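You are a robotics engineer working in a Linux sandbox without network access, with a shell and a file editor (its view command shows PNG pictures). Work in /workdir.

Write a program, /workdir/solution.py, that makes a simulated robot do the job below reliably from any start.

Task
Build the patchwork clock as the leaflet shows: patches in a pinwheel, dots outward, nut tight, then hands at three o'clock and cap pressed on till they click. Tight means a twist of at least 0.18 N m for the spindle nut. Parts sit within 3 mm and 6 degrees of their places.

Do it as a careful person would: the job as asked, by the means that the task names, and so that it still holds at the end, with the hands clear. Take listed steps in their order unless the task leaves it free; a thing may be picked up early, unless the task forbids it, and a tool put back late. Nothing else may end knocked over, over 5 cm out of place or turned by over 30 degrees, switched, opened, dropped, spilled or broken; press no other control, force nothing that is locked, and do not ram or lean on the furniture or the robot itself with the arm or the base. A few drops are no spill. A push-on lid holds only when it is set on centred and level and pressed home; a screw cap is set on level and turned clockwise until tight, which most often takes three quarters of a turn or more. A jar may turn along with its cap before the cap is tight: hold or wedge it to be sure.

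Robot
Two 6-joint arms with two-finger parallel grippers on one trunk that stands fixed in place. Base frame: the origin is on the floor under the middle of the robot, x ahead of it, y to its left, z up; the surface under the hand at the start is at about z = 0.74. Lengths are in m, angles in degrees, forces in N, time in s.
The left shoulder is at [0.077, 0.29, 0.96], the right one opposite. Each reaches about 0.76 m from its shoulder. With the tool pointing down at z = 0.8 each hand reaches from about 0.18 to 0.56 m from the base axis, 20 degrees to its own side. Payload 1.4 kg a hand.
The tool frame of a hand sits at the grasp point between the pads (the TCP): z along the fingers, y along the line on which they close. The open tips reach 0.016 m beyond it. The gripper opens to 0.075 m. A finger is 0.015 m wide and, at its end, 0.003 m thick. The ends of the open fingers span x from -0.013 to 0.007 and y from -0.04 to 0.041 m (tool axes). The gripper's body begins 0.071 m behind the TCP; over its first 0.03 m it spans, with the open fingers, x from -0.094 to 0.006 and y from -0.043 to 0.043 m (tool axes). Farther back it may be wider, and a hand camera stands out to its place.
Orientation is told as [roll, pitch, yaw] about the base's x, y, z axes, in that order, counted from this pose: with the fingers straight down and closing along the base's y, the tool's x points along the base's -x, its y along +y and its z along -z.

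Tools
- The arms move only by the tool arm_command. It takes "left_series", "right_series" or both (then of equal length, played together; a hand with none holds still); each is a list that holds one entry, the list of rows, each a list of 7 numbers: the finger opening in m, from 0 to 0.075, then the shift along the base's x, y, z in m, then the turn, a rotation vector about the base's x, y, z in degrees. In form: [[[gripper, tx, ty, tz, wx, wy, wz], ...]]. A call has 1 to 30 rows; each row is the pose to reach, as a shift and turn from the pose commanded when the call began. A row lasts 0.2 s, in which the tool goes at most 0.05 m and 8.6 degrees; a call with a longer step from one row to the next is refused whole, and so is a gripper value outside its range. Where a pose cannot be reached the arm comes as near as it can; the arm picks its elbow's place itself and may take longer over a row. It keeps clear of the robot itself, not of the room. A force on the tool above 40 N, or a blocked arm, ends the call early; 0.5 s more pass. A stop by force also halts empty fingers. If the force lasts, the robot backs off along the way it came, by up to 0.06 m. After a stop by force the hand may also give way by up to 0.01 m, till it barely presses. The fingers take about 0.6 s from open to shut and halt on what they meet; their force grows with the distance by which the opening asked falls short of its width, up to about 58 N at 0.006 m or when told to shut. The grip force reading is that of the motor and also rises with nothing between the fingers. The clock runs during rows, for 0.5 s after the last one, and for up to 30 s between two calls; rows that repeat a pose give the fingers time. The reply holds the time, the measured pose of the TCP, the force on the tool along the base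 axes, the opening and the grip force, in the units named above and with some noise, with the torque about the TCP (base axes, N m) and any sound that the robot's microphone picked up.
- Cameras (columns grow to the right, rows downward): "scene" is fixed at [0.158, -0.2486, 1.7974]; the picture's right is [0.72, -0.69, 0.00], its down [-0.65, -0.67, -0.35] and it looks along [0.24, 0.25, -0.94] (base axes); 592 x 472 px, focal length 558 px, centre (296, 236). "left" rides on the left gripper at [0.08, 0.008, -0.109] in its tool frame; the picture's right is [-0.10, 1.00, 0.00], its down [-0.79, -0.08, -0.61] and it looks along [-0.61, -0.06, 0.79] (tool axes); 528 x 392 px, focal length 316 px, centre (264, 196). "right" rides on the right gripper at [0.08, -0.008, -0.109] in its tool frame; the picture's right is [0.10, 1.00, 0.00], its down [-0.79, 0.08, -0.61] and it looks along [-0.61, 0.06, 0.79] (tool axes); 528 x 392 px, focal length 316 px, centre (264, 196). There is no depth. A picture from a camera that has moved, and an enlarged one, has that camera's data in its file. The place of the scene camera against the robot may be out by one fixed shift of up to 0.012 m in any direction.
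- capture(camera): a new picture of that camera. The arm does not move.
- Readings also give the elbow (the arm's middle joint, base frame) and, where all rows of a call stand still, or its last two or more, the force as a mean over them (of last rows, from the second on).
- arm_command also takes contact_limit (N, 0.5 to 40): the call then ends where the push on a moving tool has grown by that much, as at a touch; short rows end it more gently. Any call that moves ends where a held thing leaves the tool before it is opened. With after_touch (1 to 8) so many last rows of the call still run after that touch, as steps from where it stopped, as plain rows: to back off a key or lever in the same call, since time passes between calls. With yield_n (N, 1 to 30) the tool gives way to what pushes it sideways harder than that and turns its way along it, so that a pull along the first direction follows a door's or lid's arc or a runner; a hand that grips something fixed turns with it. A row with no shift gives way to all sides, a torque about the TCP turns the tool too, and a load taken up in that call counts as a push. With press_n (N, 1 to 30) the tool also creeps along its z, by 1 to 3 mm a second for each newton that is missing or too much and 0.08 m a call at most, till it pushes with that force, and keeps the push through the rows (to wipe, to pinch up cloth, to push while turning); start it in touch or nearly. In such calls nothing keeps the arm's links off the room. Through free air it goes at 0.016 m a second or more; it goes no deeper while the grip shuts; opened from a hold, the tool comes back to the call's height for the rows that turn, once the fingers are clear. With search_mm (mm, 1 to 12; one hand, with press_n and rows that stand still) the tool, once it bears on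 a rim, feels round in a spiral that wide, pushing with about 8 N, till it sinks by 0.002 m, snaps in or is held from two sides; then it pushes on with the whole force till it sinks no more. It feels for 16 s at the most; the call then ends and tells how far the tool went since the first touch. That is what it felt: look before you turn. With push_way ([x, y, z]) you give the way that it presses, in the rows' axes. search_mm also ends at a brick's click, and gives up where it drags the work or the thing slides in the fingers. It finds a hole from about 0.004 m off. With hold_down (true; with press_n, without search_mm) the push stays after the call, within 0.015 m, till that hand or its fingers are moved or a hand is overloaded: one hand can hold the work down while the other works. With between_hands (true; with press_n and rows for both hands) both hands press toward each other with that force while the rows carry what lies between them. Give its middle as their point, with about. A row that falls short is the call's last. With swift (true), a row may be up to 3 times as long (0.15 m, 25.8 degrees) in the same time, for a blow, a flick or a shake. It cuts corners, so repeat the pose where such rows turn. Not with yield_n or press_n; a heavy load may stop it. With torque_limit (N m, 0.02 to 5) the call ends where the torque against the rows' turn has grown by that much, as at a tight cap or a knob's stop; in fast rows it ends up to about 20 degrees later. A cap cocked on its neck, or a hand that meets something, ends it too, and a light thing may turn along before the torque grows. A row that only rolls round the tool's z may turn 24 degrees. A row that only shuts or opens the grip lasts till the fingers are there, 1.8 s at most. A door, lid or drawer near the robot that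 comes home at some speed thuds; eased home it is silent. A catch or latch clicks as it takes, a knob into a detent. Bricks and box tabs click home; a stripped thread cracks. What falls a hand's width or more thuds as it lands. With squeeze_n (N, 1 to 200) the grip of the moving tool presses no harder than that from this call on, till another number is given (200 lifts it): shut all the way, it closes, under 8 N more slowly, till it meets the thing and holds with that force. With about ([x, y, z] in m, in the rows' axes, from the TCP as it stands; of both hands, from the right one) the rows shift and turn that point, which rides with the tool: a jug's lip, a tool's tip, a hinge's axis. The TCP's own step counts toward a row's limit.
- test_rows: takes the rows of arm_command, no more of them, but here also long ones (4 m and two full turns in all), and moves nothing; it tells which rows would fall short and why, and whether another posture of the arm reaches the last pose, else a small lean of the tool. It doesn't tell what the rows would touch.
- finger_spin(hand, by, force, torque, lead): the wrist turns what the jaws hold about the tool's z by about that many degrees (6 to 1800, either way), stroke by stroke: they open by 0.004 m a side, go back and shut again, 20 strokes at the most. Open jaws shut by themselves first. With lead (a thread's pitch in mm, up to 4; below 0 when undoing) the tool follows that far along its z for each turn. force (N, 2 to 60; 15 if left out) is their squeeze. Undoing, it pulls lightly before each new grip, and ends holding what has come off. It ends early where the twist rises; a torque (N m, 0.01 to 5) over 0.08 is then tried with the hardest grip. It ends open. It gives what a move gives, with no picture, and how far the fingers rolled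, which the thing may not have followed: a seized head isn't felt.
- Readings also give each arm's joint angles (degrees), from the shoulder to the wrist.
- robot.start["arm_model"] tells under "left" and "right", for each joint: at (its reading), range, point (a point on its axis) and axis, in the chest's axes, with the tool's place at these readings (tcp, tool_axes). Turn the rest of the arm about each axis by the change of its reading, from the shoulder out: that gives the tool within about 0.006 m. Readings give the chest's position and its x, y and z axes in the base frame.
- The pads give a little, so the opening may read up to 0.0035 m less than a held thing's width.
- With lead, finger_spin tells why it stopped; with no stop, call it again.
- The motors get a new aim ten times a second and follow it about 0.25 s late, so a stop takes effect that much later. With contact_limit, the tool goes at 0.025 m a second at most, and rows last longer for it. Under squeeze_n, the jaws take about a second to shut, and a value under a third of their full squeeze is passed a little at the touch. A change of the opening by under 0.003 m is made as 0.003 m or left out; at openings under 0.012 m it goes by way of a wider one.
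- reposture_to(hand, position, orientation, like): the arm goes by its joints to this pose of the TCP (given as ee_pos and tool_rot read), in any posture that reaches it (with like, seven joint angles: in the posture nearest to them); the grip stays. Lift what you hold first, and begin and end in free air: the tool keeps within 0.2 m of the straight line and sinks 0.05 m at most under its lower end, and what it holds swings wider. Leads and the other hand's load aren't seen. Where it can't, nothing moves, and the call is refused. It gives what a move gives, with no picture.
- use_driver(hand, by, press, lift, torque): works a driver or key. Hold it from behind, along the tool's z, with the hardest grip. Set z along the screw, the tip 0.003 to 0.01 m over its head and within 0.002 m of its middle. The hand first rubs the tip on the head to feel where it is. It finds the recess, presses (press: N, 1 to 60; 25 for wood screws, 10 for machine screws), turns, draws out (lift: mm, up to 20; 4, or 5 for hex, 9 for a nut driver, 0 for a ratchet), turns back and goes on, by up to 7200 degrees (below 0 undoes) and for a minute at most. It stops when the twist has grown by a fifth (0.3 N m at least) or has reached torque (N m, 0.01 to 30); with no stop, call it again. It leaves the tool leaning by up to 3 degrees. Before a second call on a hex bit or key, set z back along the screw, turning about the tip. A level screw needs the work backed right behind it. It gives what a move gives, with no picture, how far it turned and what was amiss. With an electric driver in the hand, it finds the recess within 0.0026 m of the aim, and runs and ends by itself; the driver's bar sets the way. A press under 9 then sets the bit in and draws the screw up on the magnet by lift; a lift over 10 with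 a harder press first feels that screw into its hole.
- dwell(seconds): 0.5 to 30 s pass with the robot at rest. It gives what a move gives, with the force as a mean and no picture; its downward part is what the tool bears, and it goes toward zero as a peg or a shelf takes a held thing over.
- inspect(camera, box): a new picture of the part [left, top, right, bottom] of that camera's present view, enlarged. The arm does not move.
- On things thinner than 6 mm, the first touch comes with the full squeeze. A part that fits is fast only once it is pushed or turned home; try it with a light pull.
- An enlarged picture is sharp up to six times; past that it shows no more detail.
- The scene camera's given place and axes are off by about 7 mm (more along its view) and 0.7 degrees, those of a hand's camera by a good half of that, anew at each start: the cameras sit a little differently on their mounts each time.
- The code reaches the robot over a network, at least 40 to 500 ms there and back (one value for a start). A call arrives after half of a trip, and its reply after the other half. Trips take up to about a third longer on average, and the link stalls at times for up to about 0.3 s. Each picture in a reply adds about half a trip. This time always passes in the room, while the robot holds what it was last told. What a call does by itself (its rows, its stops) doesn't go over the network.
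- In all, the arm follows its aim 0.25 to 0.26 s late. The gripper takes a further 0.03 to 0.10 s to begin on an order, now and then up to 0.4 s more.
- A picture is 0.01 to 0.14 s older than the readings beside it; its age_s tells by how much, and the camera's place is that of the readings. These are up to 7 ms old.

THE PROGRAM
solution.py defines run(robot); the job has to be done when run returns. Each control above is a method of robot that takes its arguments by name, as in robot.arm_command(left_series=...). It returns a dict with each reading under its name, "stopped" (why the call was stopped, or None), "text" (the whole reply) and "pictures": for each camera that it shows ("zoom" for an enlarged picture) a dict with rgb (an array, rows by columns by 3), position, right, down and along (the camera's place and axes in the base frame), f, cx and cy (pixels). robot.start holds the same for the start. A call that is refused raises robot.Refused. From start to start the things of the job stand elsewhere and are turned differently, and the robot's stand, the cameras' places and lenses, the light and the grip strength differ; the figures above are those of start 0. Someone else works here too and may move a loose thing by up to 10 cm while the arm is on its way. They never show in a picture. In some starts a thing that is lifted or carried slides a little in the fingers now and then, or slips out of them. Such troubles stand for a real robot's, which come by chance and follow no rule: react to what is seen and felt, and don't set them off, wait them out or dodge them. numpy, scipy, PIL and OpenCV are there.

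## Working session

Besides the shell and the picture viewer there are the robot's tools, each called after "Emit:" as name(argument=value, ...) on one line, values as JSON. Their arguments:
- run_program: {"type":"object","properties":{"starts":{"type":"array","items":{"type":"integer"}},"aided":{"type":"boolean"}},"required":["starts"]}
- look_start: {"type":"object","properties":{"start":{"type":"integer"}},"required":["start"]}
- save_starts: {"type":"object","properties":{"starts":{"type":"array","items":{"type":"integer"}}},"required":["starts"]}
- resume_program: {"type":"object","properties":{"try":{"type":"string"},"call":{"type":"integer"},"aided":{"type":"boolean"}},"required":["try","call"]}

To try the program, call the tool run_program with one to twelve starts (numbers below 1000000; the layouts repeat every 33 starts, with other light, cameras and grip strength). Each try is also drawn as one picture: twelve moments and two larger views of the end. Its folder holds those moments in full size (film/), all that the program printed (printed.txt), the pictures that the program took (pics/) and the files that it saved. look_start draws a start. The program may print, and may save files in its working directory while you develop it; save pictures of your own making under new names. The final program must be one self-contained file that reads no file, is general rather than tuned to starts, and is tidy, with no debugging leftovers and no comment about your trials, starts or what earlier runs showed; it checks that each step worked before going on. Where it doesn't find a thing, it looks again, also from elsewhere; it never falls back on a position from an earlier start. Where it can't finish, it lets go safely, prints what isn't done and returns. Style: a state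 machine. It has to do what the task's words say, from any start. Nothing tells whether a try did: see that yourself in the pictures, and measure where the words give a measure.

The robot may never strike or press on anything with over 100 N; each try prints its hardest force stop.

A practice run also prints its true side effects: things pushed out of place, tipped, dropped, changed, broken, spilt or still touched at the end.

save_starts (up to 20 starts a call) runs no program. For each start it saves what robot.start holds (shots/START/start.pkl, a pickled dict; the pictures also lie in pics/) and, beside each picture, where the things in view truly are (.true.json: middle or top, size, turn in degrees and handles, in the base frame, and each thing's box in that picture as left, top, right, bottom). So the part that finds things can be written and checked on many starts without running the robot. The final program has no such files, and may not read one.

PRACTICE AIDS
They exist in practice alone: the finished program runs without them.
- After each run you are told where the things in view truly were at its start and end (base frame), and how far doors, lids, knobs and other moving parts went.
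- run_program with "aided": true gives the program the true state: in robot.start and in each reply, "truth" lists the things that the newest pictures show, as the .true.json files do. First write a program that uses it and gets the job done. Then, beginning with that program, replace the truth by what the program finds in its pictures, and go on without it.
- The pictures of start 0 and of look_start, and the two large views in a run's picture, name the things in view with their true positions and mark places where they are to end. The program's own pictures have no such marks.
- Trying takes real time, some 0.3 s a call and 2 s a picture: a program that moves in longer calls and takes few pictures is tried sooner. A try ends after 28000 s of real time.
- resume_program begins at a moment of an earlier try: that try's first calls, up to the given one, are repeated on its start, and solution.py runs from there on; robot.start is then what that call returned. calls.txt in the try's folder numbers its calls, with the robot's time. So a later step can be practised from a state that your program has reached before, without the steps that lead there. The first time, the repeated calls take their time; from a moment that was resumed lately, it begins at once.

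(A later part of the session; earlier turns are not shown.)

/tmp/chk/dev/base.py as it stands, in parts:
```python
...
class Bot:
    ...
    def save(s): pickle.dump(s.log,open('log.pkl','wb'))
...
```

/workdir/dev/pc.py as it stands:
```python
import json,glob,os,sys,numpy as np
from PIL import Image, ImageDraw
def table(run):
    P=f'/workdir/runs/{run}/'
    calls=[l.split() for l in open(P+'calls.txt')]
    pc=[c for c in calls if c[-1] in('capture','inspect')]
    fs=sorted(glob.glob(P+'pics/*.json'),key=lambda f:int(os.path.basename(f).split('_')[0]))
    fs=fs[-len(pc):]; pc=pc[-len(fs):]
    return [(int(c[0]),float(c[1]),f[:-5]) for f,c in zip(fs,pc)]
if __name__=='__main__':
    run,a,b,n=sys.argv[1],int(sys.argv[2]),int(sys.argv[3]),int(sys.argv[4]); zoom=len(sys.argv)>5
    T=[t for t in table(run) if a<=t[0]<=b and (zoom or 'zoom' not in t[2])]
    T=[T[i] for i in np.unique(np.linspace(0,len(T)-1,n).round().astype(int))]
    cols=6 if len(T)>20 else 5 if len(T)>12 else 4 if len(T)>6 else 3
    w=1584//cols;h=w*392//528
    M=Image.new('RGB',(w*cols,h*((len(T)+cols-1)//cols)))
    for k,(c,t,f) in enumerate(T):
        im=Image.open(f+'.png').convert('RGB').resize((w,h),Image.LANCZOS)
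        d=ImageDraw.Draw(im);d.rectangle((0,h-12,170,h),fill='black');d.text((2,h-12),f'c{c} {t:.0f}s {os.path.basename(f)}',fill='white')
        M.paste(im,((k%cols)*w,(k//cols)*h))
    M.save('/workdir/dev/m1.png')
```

```bash
cd /workdir; python3 dev/pc.py 081_start363 1320 1350 20 z; cp dev/m1.png dev/m363.png; python3 dev/pc.py 081_start365 1300 1350 30 z; cp dev/m1.png dev/m365.png; tail -50 runs/081_start365/calls.txt | awk '{printf "%s:%s ", $1,$4}'
```

```text
1301:arm_command 1302:arm_command 1303:arm_command 1304:arm_command 1305:arm_command 1306:arm_command 1307:arm_command 1308:capture 1309:inspect 1310:arm_command 1311:reposture_to 1312:capture 1313:inspect 1314:inspect 1315:inspect 1316:inspect 1317:inspect 1318:inspect 1319:inspect 1320:inspect 1321:inspect 1322:inspect 1323:inspect 1324:inspect 1325:inspect 1326:arm_command 1327:reposture_to 1328:capture 1329:inspect 1330:inspect 1331:arm_command 1332:reposture_to 1333:capture 1334:inspect 1335:arm_command 1336:reposture_to 1337:arm_command 1338:reposture_to 1339:capture 1340:inspect 1341:arm_command 1342:reposture_to 1343:capture 1344:inspect 1345:arm_command 1346:reposture_to 1347:capture 1348:inspect 1349:arm_command 1350:reposture_to 
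```

View /workdir/dev/m363.png

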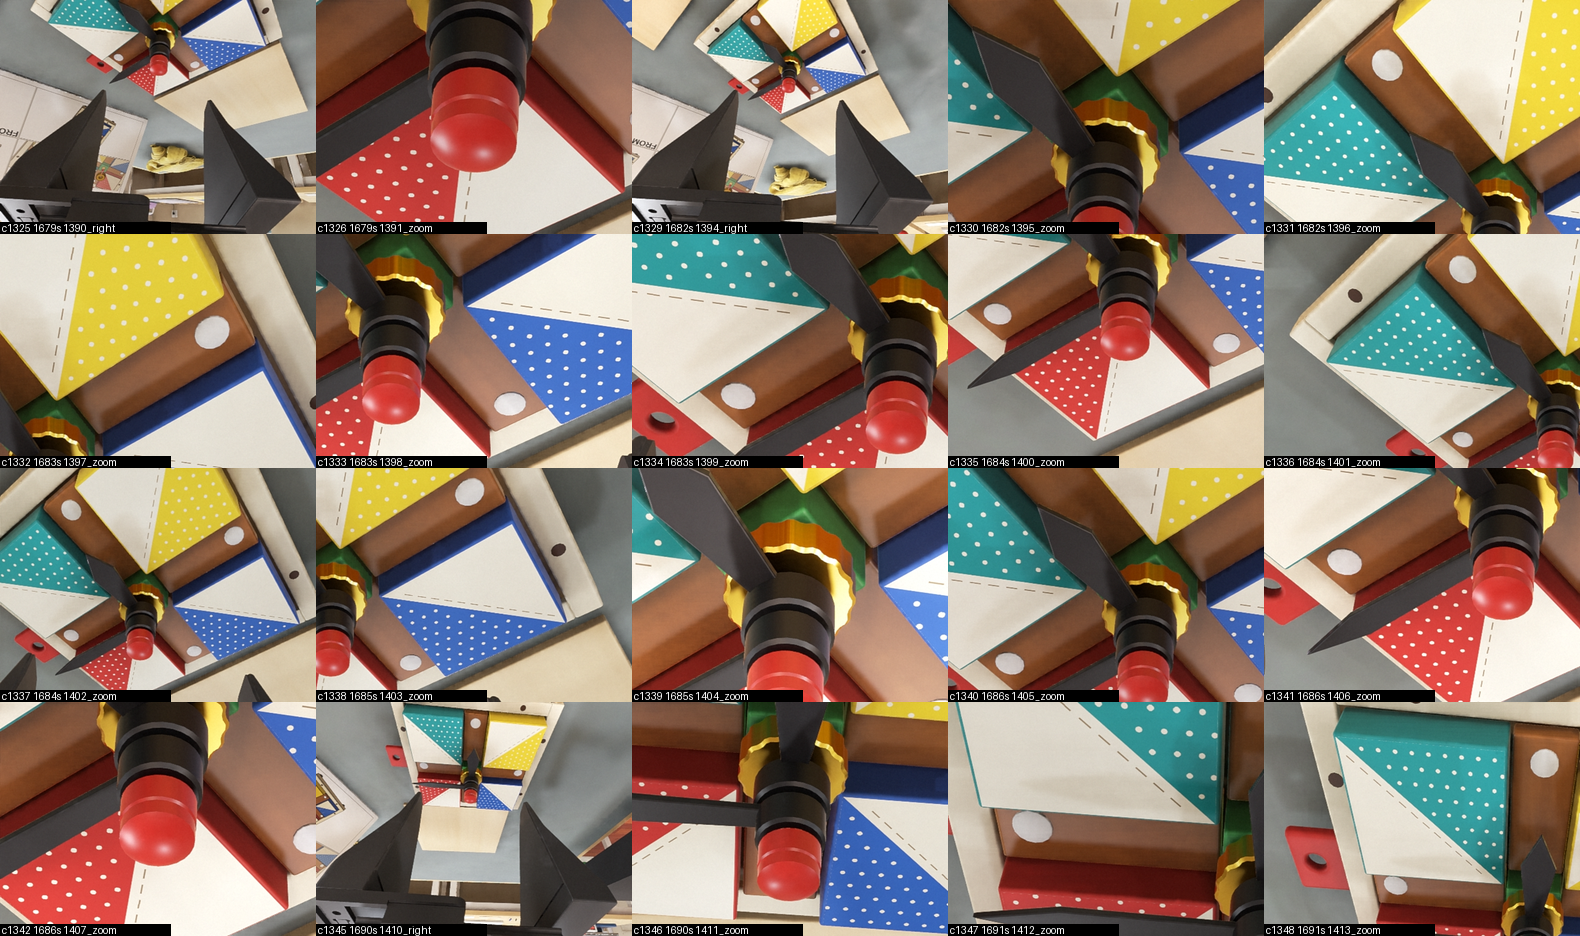

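View /workdir/dev/m365.png

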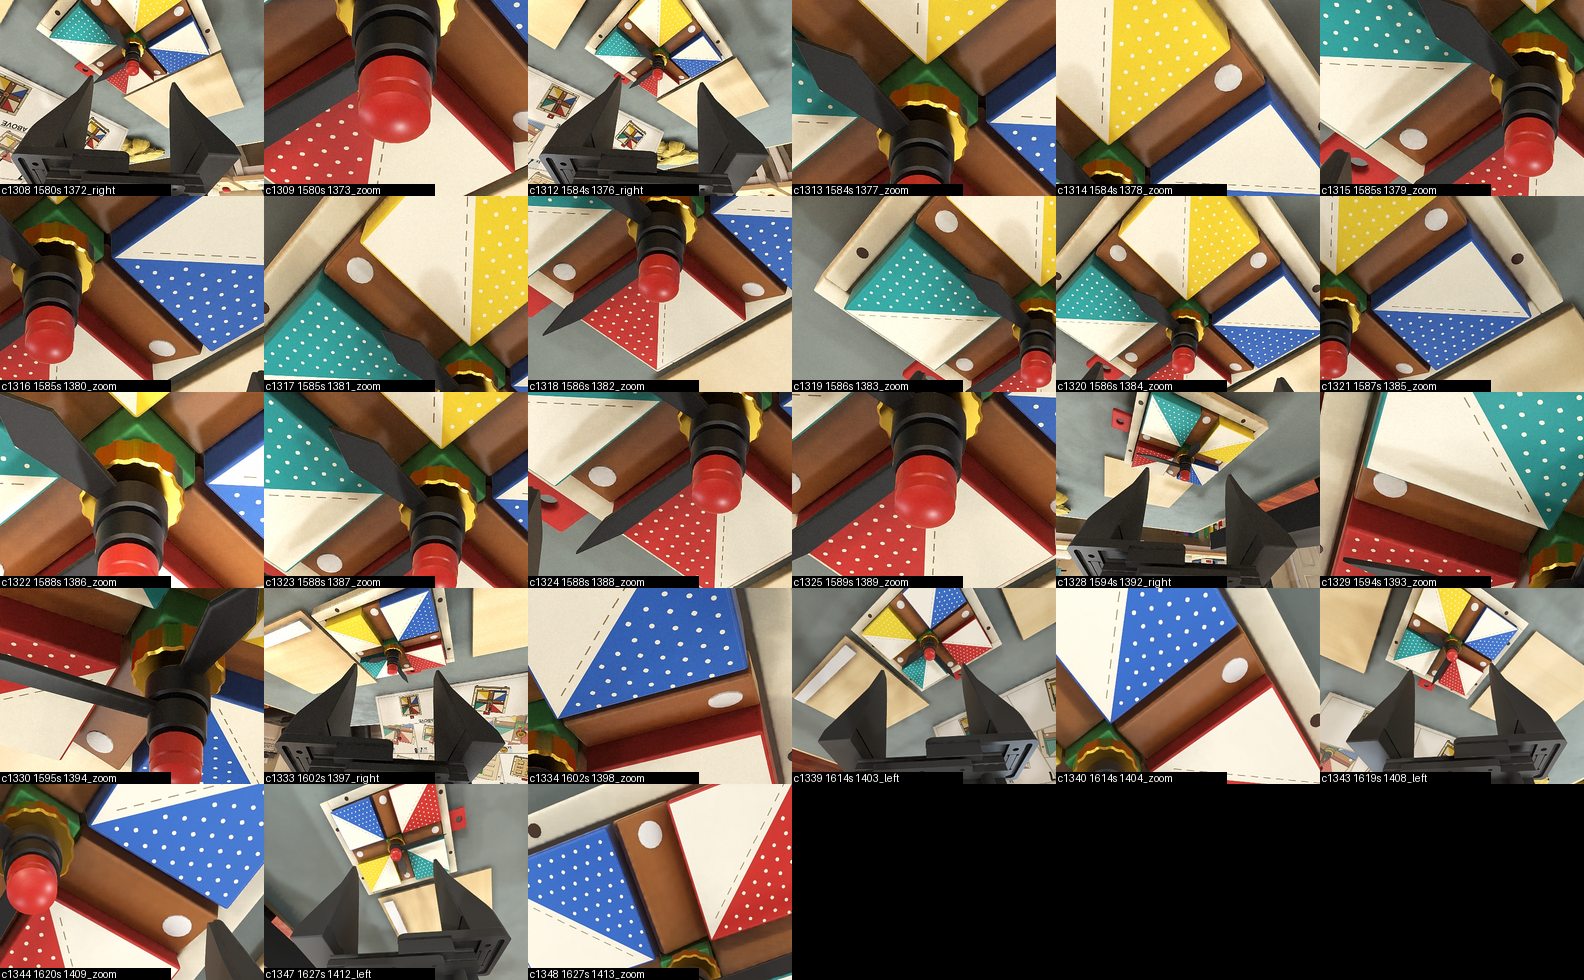

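```bash
cd /workdir; python3 dev/pc.py 081_start365 640 1000 36; cp dev/m1.png dev/m365b.png; python3 - <<'E'
from PIL import Image
P='/workdir/runs/081_start365/pics/'
fs=['1380_zoom','1398_zoom','1404_zoom','1409_zoom','1413_zoom','1394_zoom']
M=Image.new('RGB',(528*3,392*2))
for k,f in enumerate(fs): M.paste(Image.open(P+f+'.png').convert('RGB').resize((528,392)),((k%3)*528,(k//3)*392))
M.save('/workdir/dev/m365c.png')
E
cat dev/stub_333.py; cat src/trace_dev.py; cat dev/build.py
```

```text
import sys; sys.path.insert(0,'/workdir/dev')
from devsol import *
def run(robot):
    def hook(job,state):
        if state.__name__ in ('tamp','choose','shove','rock'):
            note('TRUTH',[(t['centre'],t['tilt']) for t in job.robot.capture(camera='scene')['truth'] if t['name'] in('hour strip','clock board')])
        if TR.get('t0') and job.part is not None and job.part.kind=='hand' or TR['calls']>450: raise StopIteration
        if state.__name__=='tamp': TR['t0']=1
    def after(job,state):
        P=job.bench.parts
        for p in P[:10]: p.seat=p.seats[0]
        for i in range(4): P[1+i].seat=P[1+i].seats[i]
        P[9].fastenings=1; job.strokes=10; job.part=P[9]
        job.run(state)
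    for c in('left','right'): robot.start['pictures'][c]=robot.capture(camera=c)['pictures'][c]
    main(robot,hook=hook,after=after)
import numpy as np, cv2, os, time, pickle
np.set_printoptions(precision=2,suppress=True,linewidth=250)
TR={'f':None,'calls':0,'t':0,'n':0,'truth':{},'skip':()}
KEYS=set(['stopped','text','time_s','chest position','chest axes','pictures','arm_model','truth']+[a+b for a in('left_','right_') for b in('ee_pos','tool_rot','ft_force','ft_torque','grip_width','finger_force','joint angles','elbow')])
def note(*a):
    if TR['f'] is None: TR['f']=open('trace.txt','w',buffering=1)
    print(f"[{TR['calls']}]",*[f'{x:.2f}' if isinstance(x,float) else x for x in a],file=TR['f'])
def heard(arm,reply):
    TR['t']=reply.get('time_s')
    for k in reply:
        if k not in KEYS: KEYS.add(k);note('   KEY',k,str(reply[k])[:100])
    for l in reply['text'].split('\n'):
        if l and not l.startswith(('left_','right_','time_s','chest','left joints allow','right joints allow')): note('   TEXT',l[:400])
def show(tag,*fits,view=None):
    if not TR.get('pics'): return
    v=view or fits[0].view;im=v.rgb.copy()
    for k,f in enumerate(fits):
        e=f.edges
        for u,q,d in zip(e.pixels,e.quality,e.offset):
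            im[int(round(u[1])),int(round(u[0]))]=c=(0,255,255) if q>.15 and abs(d)<1.5*f.noise else (255,0,255)
            if v.f>400: cv2.circle(im,tuple(int(x) for x in np.rint(u*8)),5,c,-1,cv2.LINE_AA,3)
    t=f"{TR['calls']} {tag} "+' '.join(f'{f.score:.2f}' for f in fits)
    cv2.putText(im,t,(3,385),0,.5,(0,0,0),3);cv2.putText(im,t,(3,385),0,.5,(255,255,255))
    os.makedirs('dbg',exist_ok=True);TR['n']+=1
    cv2.imwrite(f"dbg/{TR['calls']:04d}_{TR['n']%100:02d}_{tag.replace(' ','-')}.jpg",im[...,::-1],[cv2.IMWRITE_JPEG_QUALITY,90,cv2.IMWRITE_JPEG_SAMPLING_FACTOR,cv2.IMWRITE_JPEG_SAMPLING_FACTOR_444])
def keep(tag,**kw):
    if not TR.get('pics'): return
    os.makedirs('keep',exist_ok=True)
    for k,v in kw.items():
        if hasattr(v,'rgb'): kw[k]=dict(rgb=v.rgb,f=v.f,cx=v.centre[0]+.5,cy=v.centre[1]+.5,camera=v.camera,gripper=[(h.corners,h.planes,h.black) for h in v.gripper],blockers=[(h.corners,h.planes,h.black) for h in v.blockers])
    pickle.dump(kw,open(f"keep/{TR['calls']:04d}_{tag.replace(' ','-')}.pkl",'wb'))
class Counted:
    def __init__(s,robot): s._r=robot;s.start=robot.start;s.Refused=robot.Refused
    def __getattr__(s,k):
        f=getattr(s._r,k)
        def g(**kw):
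            TR['calls']+=1;r=f(**kw)
            for t in r.get('truth') or []: TR['truth'][t['name']]=t;TR.setdefault('all',{})[(t['name'],*np.round(t['centre'],2))]=t
            return r
        return g
class _P(pickle.Pickler):
    def persistent_id(s,o): return 'robot' if isinstance(o,Counted) else None
def checkpoint(job,state):
    note('STATE',state.__name__,'t',TR['t'],'cpu',time.process_time())
    t=TR['truth']
    if job.bench.parts[0].attempts and all(k in t for k in('clock board','centre square')):
        y=float((t['centre square']['yaw']-t['clock board']['yaw']+45)%90-45)
        if y!=TR.get('sq'): TR['sq']=y;note('  TRUE square',y,'clock',t['clock board']['yaw'],job.part and job.part.name,'before',state.__name__)
    os.makedirs('ck',exist_ok=True)
    for a in job.arms: a.first_picture['rgb']=None
    with open(f"ck/{TR['calls']:04d}_{state.__name__}.pkl",'wb') as f: _P(f).dump(job)
    for a in job.arms: a.first_picture['rgb']=np.zeros((392,528,3),np.uint8)
    if TR.get('hook'): TR['hook'](job,state)
def restore(path,robot):
    class U(pickle.Unpickler):
        def persistent_load(s,i): return robot
    job=U(open(path,'rb')).load();n,st=os.path.basename(path)[:-4].split('_',1);TR['calls']=int(n)
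    import e_world
    for a in job.arms: a.first_picture['rgb']=np.zeros((392,528,3),np.uint8)
    for p,q in zip(job.bench.parts,e_world.parts_in_order()):
        for k,v in vars(q).items():
            if k in('shape','seats','tips','ledges','body','hub') or not hasattr(p,k): setattr(p,k,v)
    fresh=e_world.Bench()
    for k,v in vars(fresh).items():
        if k.endswith('shape') or not hasattr(job.bench,k): setattr(job.bench,k,v)
    if robot is not None:
        import g_job
        st0=robot.start;robot.start=pickle.load(open('/workdir/shots/0/start.pkl','rb'));j=g_job.Job(robot);robot.start=st0
        for o,n in [(job,j)]+list(zip(job.arms,j.arms)):
            for k,v in vars(n).items():
                if not hasattr(o,k): setattr(o,k,v)
    return job,getattr(job,st,None)
def dump_world(job):
    from a_geometry import yaw_of,tilt_of,apply
    for p in job.bench.parts:
        note('   ',p.name,*((apply(p.T,p.shape.middle),yaw_of(p.T),tilt_of(p.T)) if p.T is not None else ('missing',)))
def tell_choice(job,tag,c,T):
    if c.arm is None: return note(tag,'none')
    note(tag,c.arm.name,float(c.cost),'open',float(c.opening),c.T[:3,3],*(('q',c.arm.joints_for(T@c.T),'pitch',float(np.degrees(np.arctan2(-c.T[2,0],-c.T[2,2])))) if T is not None else ()))
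def moved(kind,arm,q0,what,par,free):
    with open('moves.pkl','ab') as f: pickle.dump((TR['calls'],kind,arm.name,q0,what,arm.q,par,free,arm.force,arm.torque),f)
import re,sys
out=[]
for n in 'a_geometry b_shapes c_vision d_arm e_world f_plan g_job'.split():
    out.append('\n'.join(l for l in open(f'/workdir/src/{n}.py').read().split('\n') if not l.rstrip().endswith('#DEV')).strip('\n'))
s='\n\n\n'.join(out)+'\n'
open(sys.argv[1] if len(sys.argv)>1 else '/workdir/solution.py','w').write(s)
compile(s,'s','exec')
for i,l in enumerate(s.split('\n')):
    if len(l)>120: print('long',i+1,l)
print(len(s.split('\n')),'lines')
```

View /workdir/dev/m365b.png

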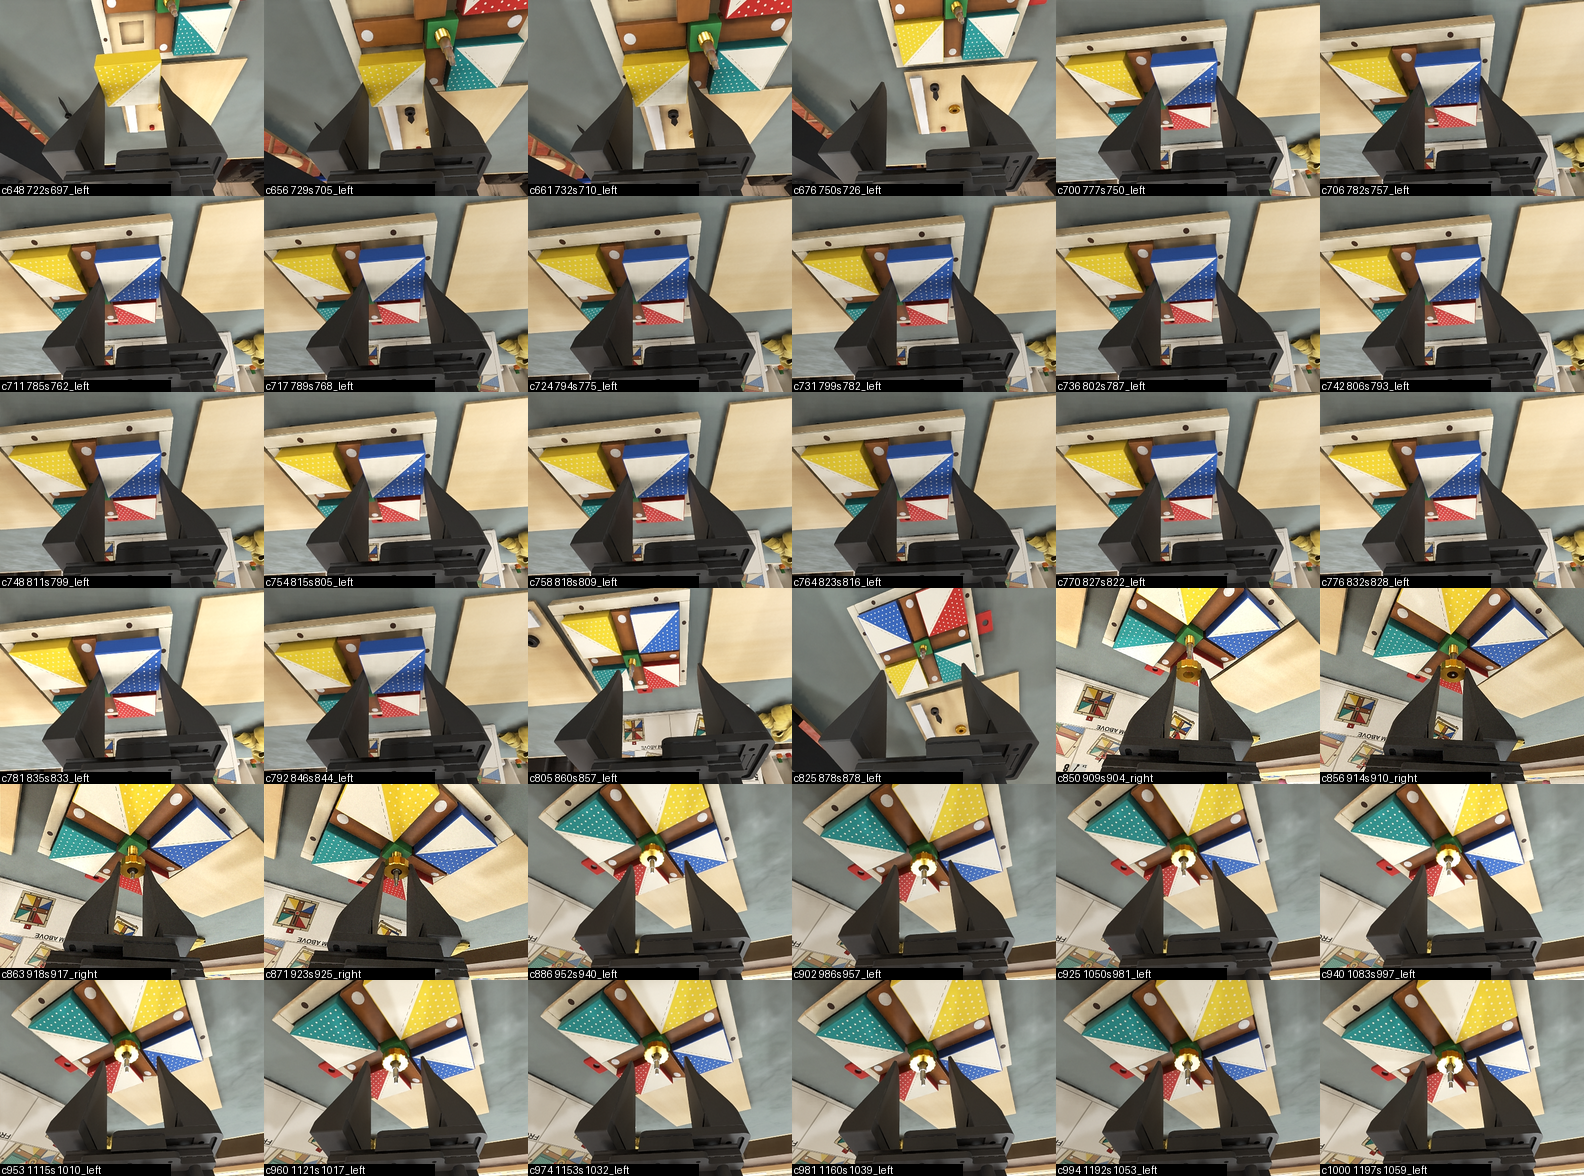

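View /workdir/dev/m365c.png

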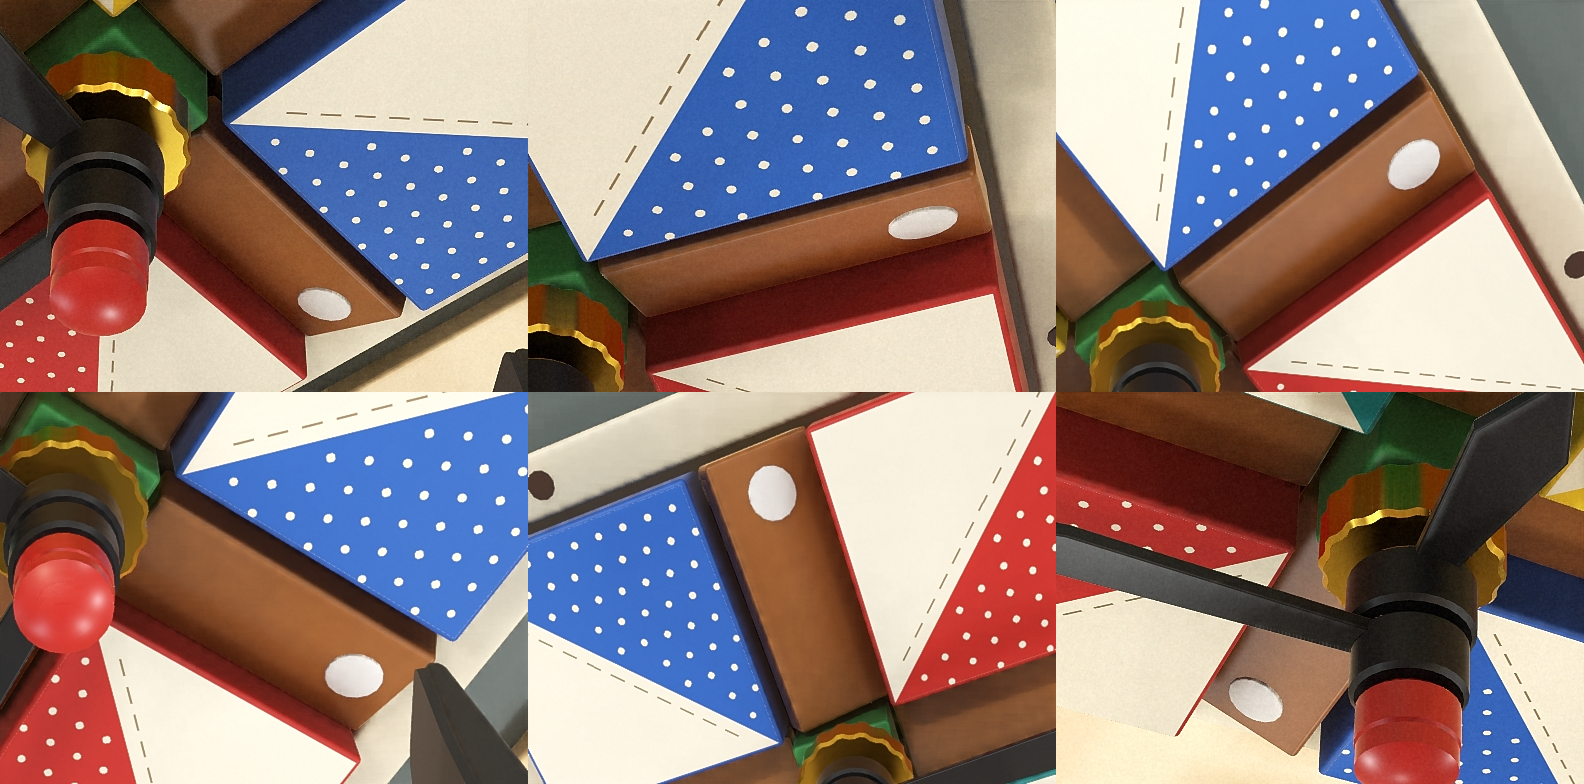

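```bash
cd /workdir; cat src/d_arm.py
```

```text
from c_vision import *  #DEV


# ---------------------------------------------------------------- the arms

LOWEST = np.array([-120, -80, 24, -85, -85, -115])
HIGHEST = np.array([120, 112, 168, 85, 85, 115])
# The leads that keep a joint sliding and creeping, and the least one-row pulse that moves it; forward, then backward.
SLIDING = np.array([[0.55, 1.6, 0.85, 1.4, 1.3, 0.9], [0.55, 2.0, 1.2, 1.35, 1.3, 0.95]])
CREEPING = np.array([[0.6, 1.8, 0.85, 1.2, 1.25, 0.85], [0.6, 2.5, 1.15, 1.35, 1.25, 0.9]])
BREAKAWAY = np.array([[0.9, 2.5, 1.3, 1.4, 1.6, 1.1], [0.9, 3.1, 1.5, 1.3, 1.6, 1.1]])
PULSE_GAIN = np.array([0.55, 0.85, 0.85, 0.45, 0.5, 0.55])
STIFFNESS = np.array([80, 80, 80, 10, 10, 10]) * DEG
WIDE_OPEN = 75.0
TIPS = 12 * Z  # the point between the fingertips, in the tool's frame


class Trouble(Exception):
    """A step did not work."""


class Stopped(Trouble):
    """A move was ended early by what the arm felt."""


def linkage(side, q):
    """A point on each joint's axis, the axes, and the tool's pose."""
    R1 = rz(q[0])
    R2 = R1 @ ry(q[1])
    R3 = R2 @ ry(q[2] - 90)
    R4 = R3 @ ry(q[3] - 90)
    R5 = R4 @ rx(q[4])
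    R = R5 @ rz(q[5]) @ DOWN
    points = np.cumsum([(60, 300 * side, 960), R1[:, 0] * 20, R2[:, 2] * 264, R3 @ (245, 0, 60),
                        R4[:, 2] * -74, (0, 0, 0), R @ (44, 0, 166.3)], axis=0)
    return points[:6], np.array([Z, R1[:, 1], R1[:, 1], R1[:, 1], R4[:, 0], R5[:, 2]]), pose(R, points[6])


def forward(side, q):
    return linkage(side, q)[2]


def inverse(side, T):
    """The joint angles that give a pose of the tool, or None if it is too far away."""
    upper, fore = 264, math.hypot(245, 60)
    wrist = T[:3, 3] - T[:3, :3] @ (44, 0, 166.3) - (60, 300 * side, 960)
    swing = math.atan2(wrist[1], wrist[0]) / DEG
    M = rz(-swing) @ T[:3, :3] @ DOWN
    pitch = math.atan2(M[0, 2], M[2, 2])
    out, up = math.hypot(*wrist[:2]) + 74 * math.sin(pitch) - 20, wrist[2] + 74 * math.cos(pitch)
    bend = (out ** 2 + up ** 2 - upper ** 2 - fore ** 2) / (2 * upper * fore)
    if abs(bend) > 1:
        return None
    bend = math.acos(bend)
    shoulder = math.atan2(out, up) - math.atan2(fore * math.sin(bend), upper + fore * math.cos(bend))
    elbow = bend + math.atan2(60, 245)
    return np.array([swing * DEG, shoulder, elbow, pitch + math.pi - shoulder - elbow,
                     math.atan2(-M[1, 2], math.hypot(M[1, 0], M[1, 1])), math.atan2(M[1, 0], M[1, 1])]) / DEG


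def jacobian(side, q, point):
    points, axes, _ = linkage(side, q)
    return np.c_[np.cross(axes, point - points) * DEG, axes].T


def drag(leads, q, direction):
    """The leads that move the joints some way at some angles; the shoulder's friction grows with the arm's reach."""
    points = linkage(1, q)[0]
    load = (1, 0.27 + norm((points[3] - points[1])[:2]) / 590, 1, 1, 1, 1)
    return np.where(direction > 0, *leads) * np.clip(direction / 0.03, -1, 1) * load


def camera_pose(picture):
    u, _, v = np.linalg.svd(np.array([picture["right"], picture["down"], picture["along"]]).T)
    return pose(u @ v, np.array(picture["position"]) * 1000)


class Arm:
    """One arm, steered joint by joint so that each joint's friction can be allowed for."""

    def __init__(self, robot, name):
        self.robot, self.name, self.side = robot, name, 1 if name == "left" else -1
        self.sliding, self.creeping, self.breakaway = SLIDING.copy(), CREEPING.copy(), BREAKAWAY.copy()
        self.offsets, self.boost, self.bracing = np.zeros(6), np.zeros(6), {-1: 0.0, 0: 0.0, 1: 0.0}
        self.opening, self.clicked = WIDE_OPEN, False
        self._read(robot.start)
        self.aim, self.first_picture = self.q, robot.start["pictures"][name]
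        self.mount = inv(self.tool) @ camera_pose(self.first_picture)
        self.rest = inverse(self.side, pose(DOWN, (250, 400 * self.side, 970)))

    def _read(self, reply):
        def reading(key):
            return np.array(reply[f"{self.name}_{key}"], float)

        roll, pitch, yaw = reading("tool_rot")
        T = pose(rz(yaw) @ ry(pitch) @ rx(roll) @ DOWN, reading("ee_pos") * 1000)
        q = (np.delete(reading("joint angles"), 2) - (0, 0, 0, 0, 90, 0)) * (-self.side, 1, 1, 1, self.side, self.side)
        J = jacobian(self.side, q, T[:3, 3])
        self.q = q + np.linalg.solve(J.T @ J + 4 * np.eye(6), J.T @ step_between(forward(self.side, q), T))
        self.width, self.twist = 1000 * float(reading("grip_width")), reading("ft_torque")[2]
        self.force, self.torque = reading("ft_force"), reading("ft_torque")  #DEV
        self.clicked |= any(sound in str(reply.get("heard")) for sound in ("snap", "click"))
        heard(self, reply)  #DEV

    @property
    def tool(self):
        return self.tool_at(self.q)

    @property
    def tips(self):
        return apply(self.tool, TIPS)

    @property
    def camera(self):
        return self.tool @ self.mount

    @property
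    def empty(self):
        return self.width < 1

    def tool_at(self, q):
        return forward(self.side, q + self.offsets)

    def joints_for(self, T):
        q = inverse(self.side, T)
        if q is None or (q - self.offsets < LOWEST).any() or (q - self.offsets > HIGHEST).any():
            return None
        return q - self.offsets

    def jacobian(self, point):
        return jacobian(self.side, self.q + self.offsets, point)

    def lead_for(self, point, force, q):
        """How far the joints' aims must lead at some angles to push a point down with a force."""
        return -force / 1000 / DEG * jacobian(self.side, q + self.offsets, point)[2] / STIFFNESS

    def synchronise(self):
        """Aims the arm at where it stands, so that the aim is known."""
        T = forward(self.side, self.q)
        R = T[:3, :3] @ DOWN
        angles = [math.atan2(R[2, 1], R[2, 2]) / DEG, -math.asin(R[2, 0]) / DEG, math.atan2(R[1, 0], R[0, 0]) / DEG]
        self.aim = self.q
        self._read(self.robot.reposture_to(hand=self.name, position=(T[:3, 3] / 1000).tolist(), orientation=angles))

    def spaced(self, start, targets, pace=44.0, turn_pace=7.8):
        """The targets, with rows put between them so that none is too long."""
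        rows = []
        for target in targets:
            step = np.abs(target - start).max() / 15
            for q in (start, target):
                speed = jacobian(self.side, q, forward(self.side, q)[:3, 3]) @ (target - start)
                step = max(step, norm(speed[:3]) / pace, norm(speed[3:]) / turn_pace)
            rows += list(np.linspace(start, target, int(step) + 2)[1:])
            start = target
        return rows

    def play(self, aims, **options):
        """Aims the joints at each of the given angles in turn, a row each."""
        aims = self.spaced(self.aim, np.clip(aims, LOWEST - 3, HIGHEST + 3))
        while aims:
            start, rows = forward(self.side, self.aim), []
            while aims and len(rows) < 30 and not (rows and norm(rows[-1][4:]) > 165):
                self.aim = aims.pop(0)
                step = step_between(start, forward(self.side, self.aim))
                rows.append([self.opening / 1000, *(step[:3] / 1000).tolist(), *step[3:].tolist()])
            reply = self.robot.arm_command(**{f"{self.name}_series": [rows]}, **options)
            self._read(reply)
            if reply["stopped"] or "out of reach" in reply["text"]:
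                self.synchronise()
                aims = self.spaced(self.aim, aims)
            if reply["stopped"]:
                raise Stopped(f"the {self.name} arm was stopped: {reply['stopped']}")

    def sinking(self, point):
        """How a point that rides with the tool moves for each millimetre that the shoulder alone lowers it."""
        way = self.jacobian(point)[:3, 1]
        return way / -way[2]

    def sink(self, point, depth, force):
        """Lowers a point from the shoulder by a depth, pushes with a force and eases off; tells how far it sank."""
        before, shoulder, rate = self.q, np.eye(6)[1], self.jacobian(point)[2]
        start, lead = before + drag(self.sliding, before, shoulder), self.lead_for(point, force, before)
        end = start - shoulder * depth / rate[1]
        self.play([*np.linspace(start, end, 3), *np.linspace(end, end + lead, 4 + int(force / 6))[1:], end + lead])
        note("  sank", depth, force, self.q - before, self.jacobian(point)[:3] @ (self.q - before), self.force)  #DEV
        self.ease_off()
        return rate @ (before - self.q)

    def ease_off(self):
        """Ends any push, so that the fingers do not lurch when they open."""
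        self.play([self.q])

    def circling(self, point, step, count):
        """Joint angles that take the tool clockwise round and down a thread through a point, as far as it can go."""
        path, tool = [], shifted(self.tool, -point)
        for turned in step * np.arange(1, count + 1):
            q = self.joints_for(pose(rz(-turned), point - Z * THREAD_LEAD * turned / 360) @ tool)
            if q is None or (q < LOWEST + 4).any():
                break
            path.append(q)
        return path

    def bear_along(self, path, point, force, **options):
        """Moves through joint angles while pushing a point down; the push stays."""
        steps = np.diff(path, axis=0, prepend=[self.q])
        aims = [q + drag(self.sliding, q, step) + self.lead_for(point, force, q) for q, step in zip(path, steps)]
        self.play(aims + aims[-1:], **options)

    def rub(self, shifts, point, force):
        """Takes the tool through some shifts from where it stands, while pushing a point down; the push stays."""
        path = [self.joints_for(shifted(self.tool, shift)) for shift in shifts]
        self.bear_along([q for q in path if q is not None] or [self.q], point, force)

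    def glide(self, targets, pace=30.0, free=True):
        """Moves through joint targets with a lead against friction, which moves in free air refine."""
        if np.abs(targets - self.q).max() < 6:
            path, leads, usual = np.linspace(self.q, targets[-1], 6)[1:], self.creeping, CREEPING
        else:
            path, leads, usual = np.array(self.spaced(self.q, targets, pace, 6.5)), self.sliding, SLIDING
        steps = np.diff(path, axis=0, prepend=[self.q])
        aims = [q + drag(leads, q, step) for q, step in zip(path, steps)]
        q0 = self.q  #DEV
        self.play([self.q + 0.7 * drag(leads, self.q, steps[0])] + aims + [aims[-1], path[-1]])
        moved("glide", self, q0, path, leads.copy(), free)  #DEV
        if free:
            for joint in np.flatnonzero(np.abs(steps[-3:].sum(0)) * (np.abs(steps[-1]) > 0.1) > 0.8):
                way = int(steps[-1, joint] < 0)
                leads[way, joint] += 0.25 * np.clip((path[-1] - self.q)[joint] * (1 - 2 * way), -0.6, 0.6)
            np.clip(leads, 0.4 * usual, 1.8 * usual, out=leads)

    def line_to(self, T, pace=12.0, free=True):
        start = self.tool
        step = step_between(start, T)
        shares = np.linspace(0, 1, int(max(norm(step[:3]) / pace, norm(step[3:]) / 6)) + 2)[1:]
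        path = [inverse(self.side, stepped(start, step * share)) for share in shares]
        if any(q is None for q in path):
            raise Trouble("a straight move is out of reach")
        self.glide([q - self.offsets for q in path], pace * 1.2, free)

    def nudge(self, change, free=True):
        """Moves joints by less than their dead bands, with a pulse of one row."""
        start, sign = self.q, np.sign(change) * (np.abs(change) > 0.025)
        boost = np.maximum(self.boost * sign, 0) * (not free)
        pulse = drag(self.breakaway, start, sign) + sign * (boost + np.abs(change) / PULSE_GAIN)
        # A jerk of the shoulder shakes a stretched elbow loose, unless that is braced against it.
        pulse[2] += self.bracing[sign[1]]
        self.play([start, start + pulse, start + change])
        if not sign[2]:
            self.bracing[sign[1]] = np.clip(pulse[2] - 0.4 * np.clip(self.q[2] - start[2], -1.2, 1.2), -1, 1)
        self.boost = sign * np.minimum(boost + 0.3, 1.2) * ((self.q - start) * sign < 0.3 * np.abs(change))
        moved("nudge", self, start, change, self.breakaway.copy(), free)  #DEV
        if free:
            for joint in np.flatnonzero(sign):
                short = (start + change - self.q)[joint] * sign[joint] / PULSE_GAIN[joint]
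                self.breakaway[int(sign[joint] < 0), joint] += 0.5 * np.clip(short, -0.6, 0.6)
            self.breakaway = np.clip(self.breakaway, 0.5 * BREAKAWAY, 1.9 * BREAKAWAY)

    def correct(self, point, error, tolerance, free=True):
        """Moves a point that rides with the tool by a small step, with the finest joints that will do."""
        if norm(error[:3]) > 10 or norm(error[3:]) > 5:
            self.line_to(stepped(pose(p=point), error) @ shifted(self.tool, -point), 8, free)
            return
        J, wanted = self.jacobian(point) / tolerance[:, None], error / tolerance
        for joints in ([3, 4], [3, 4, 5], [0, 3, 4, 5], [1, 3, 4], [1, 3, 4, 5], [0, 1, 3, 4, 5], list(range(6))):
            change, A = np.zeros(6), J[:, joints]
            change[joints] = np.linalg.solve(A.T @ A + 0.01 * np.eye(len(joints)), A.T @ wanted)
            if np.abs(J @ change - wanted).max() < 0.85:
                break
        if np.abs(change).max() > 1.5:
            self.glide([self.q + change], 8, free)
        else:
            self.nudge(change, free)

    def open_to(self, opening):
        self.opening = min(opening, WIDE_OPEN)
        self.play([self.q] * 3)

    def grip(self, squeeze):
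        self.opening, self.clicked = 0.0, False
        self.play([self.q] * 7, squeeze_n=squeeze)

    def _view(self, picture):
        return View(picture, self.camera, gripper_hulls(self.width, inv(self.mount)))

    def shows(self, points):
        return self._view(self.first_picture).shows(points)

    def look(self):
        return self._view(self.robot.capture(camera=self.name)["pictures"][self.name])

    def zoom(self, points, margin):
        """An enlarged picture that holds some points of the room and a margin round them."""
        full, points = self.first_picture, apply(inv(self.camera), points)
        centre = np.array([full["cx"], full["cy"]])
        pixels = full["f"] * points[:, :2] / np.maximum(points[:, 2:], 1) + centre
        half = np.ptp(pixels, axis=0) / 2 + margin * full["f"] / max(points[:, 2].mean(), 1)
        half = centre * np.clip((half / centre).max(), 1 / 6, 1)
        middle = np.clip((pixels.min(0) + pixels.max(0)) / 2, half, 2 * centre - half)
        box = [round(value) for value in (*(middle - half), *(middle + half))]
        return self._view(self.robot.inspect(camera=self.name, box=box)["pictures"]["zoom"])


def fit_offsets(arms, sightings):
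    """Sets the joint offsets and camera tilts with which all sightings of the clock agree; gives the misfit."""
    tips = pose(p=15 * Z)

    def settings(x, arm):
        own = x[4:].reshape(2, 9)[arms.index(arm)]
        return own[:6], tips @ pose(turn(own[6:])) @ inv(tips) @ arm.mount

    def residuals(x):
        clock, rows = pose(rz(x[3]), x[:3] + CLOCK_FLOOR * Z), []
        for arm, q, T in sightings:
            offsets, mount = settings(x, arm)
            rows += list(step_between(clock, forward(arm.side, q + offsets) @ mount @ T) * (1, 1, 1, 4, 4, 4))
        return np.r_[rows, x[2] / 0.3, x[4:] / np.tile([2] * 6 + [0.4] * 3, 2)]

    if any(sum(seen is arm for seen, _, _ in sightings) < 2 for arm in arms):
        raise Trouble("too few views of the clock")
    arm, q, T = sightings[0]
    first = arm.tool_at(q) @ arm.mount @ T
    result = least_squares(residuals, np.r_[first[:2, 3], 0, yaw_of(first), np.zeros(18)], loss="soft_l1", f_scale=2)
    for arm in arms:
        arm.offsets, arm.mount = settings(result.x, arm)
    note("offsets", result.x, result.fun[:6 * len(sightings)].reshape(-1, 6).std(0))  #DEV
    return np.abs(result.fun[:6 * len(sightings)]).max()
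```

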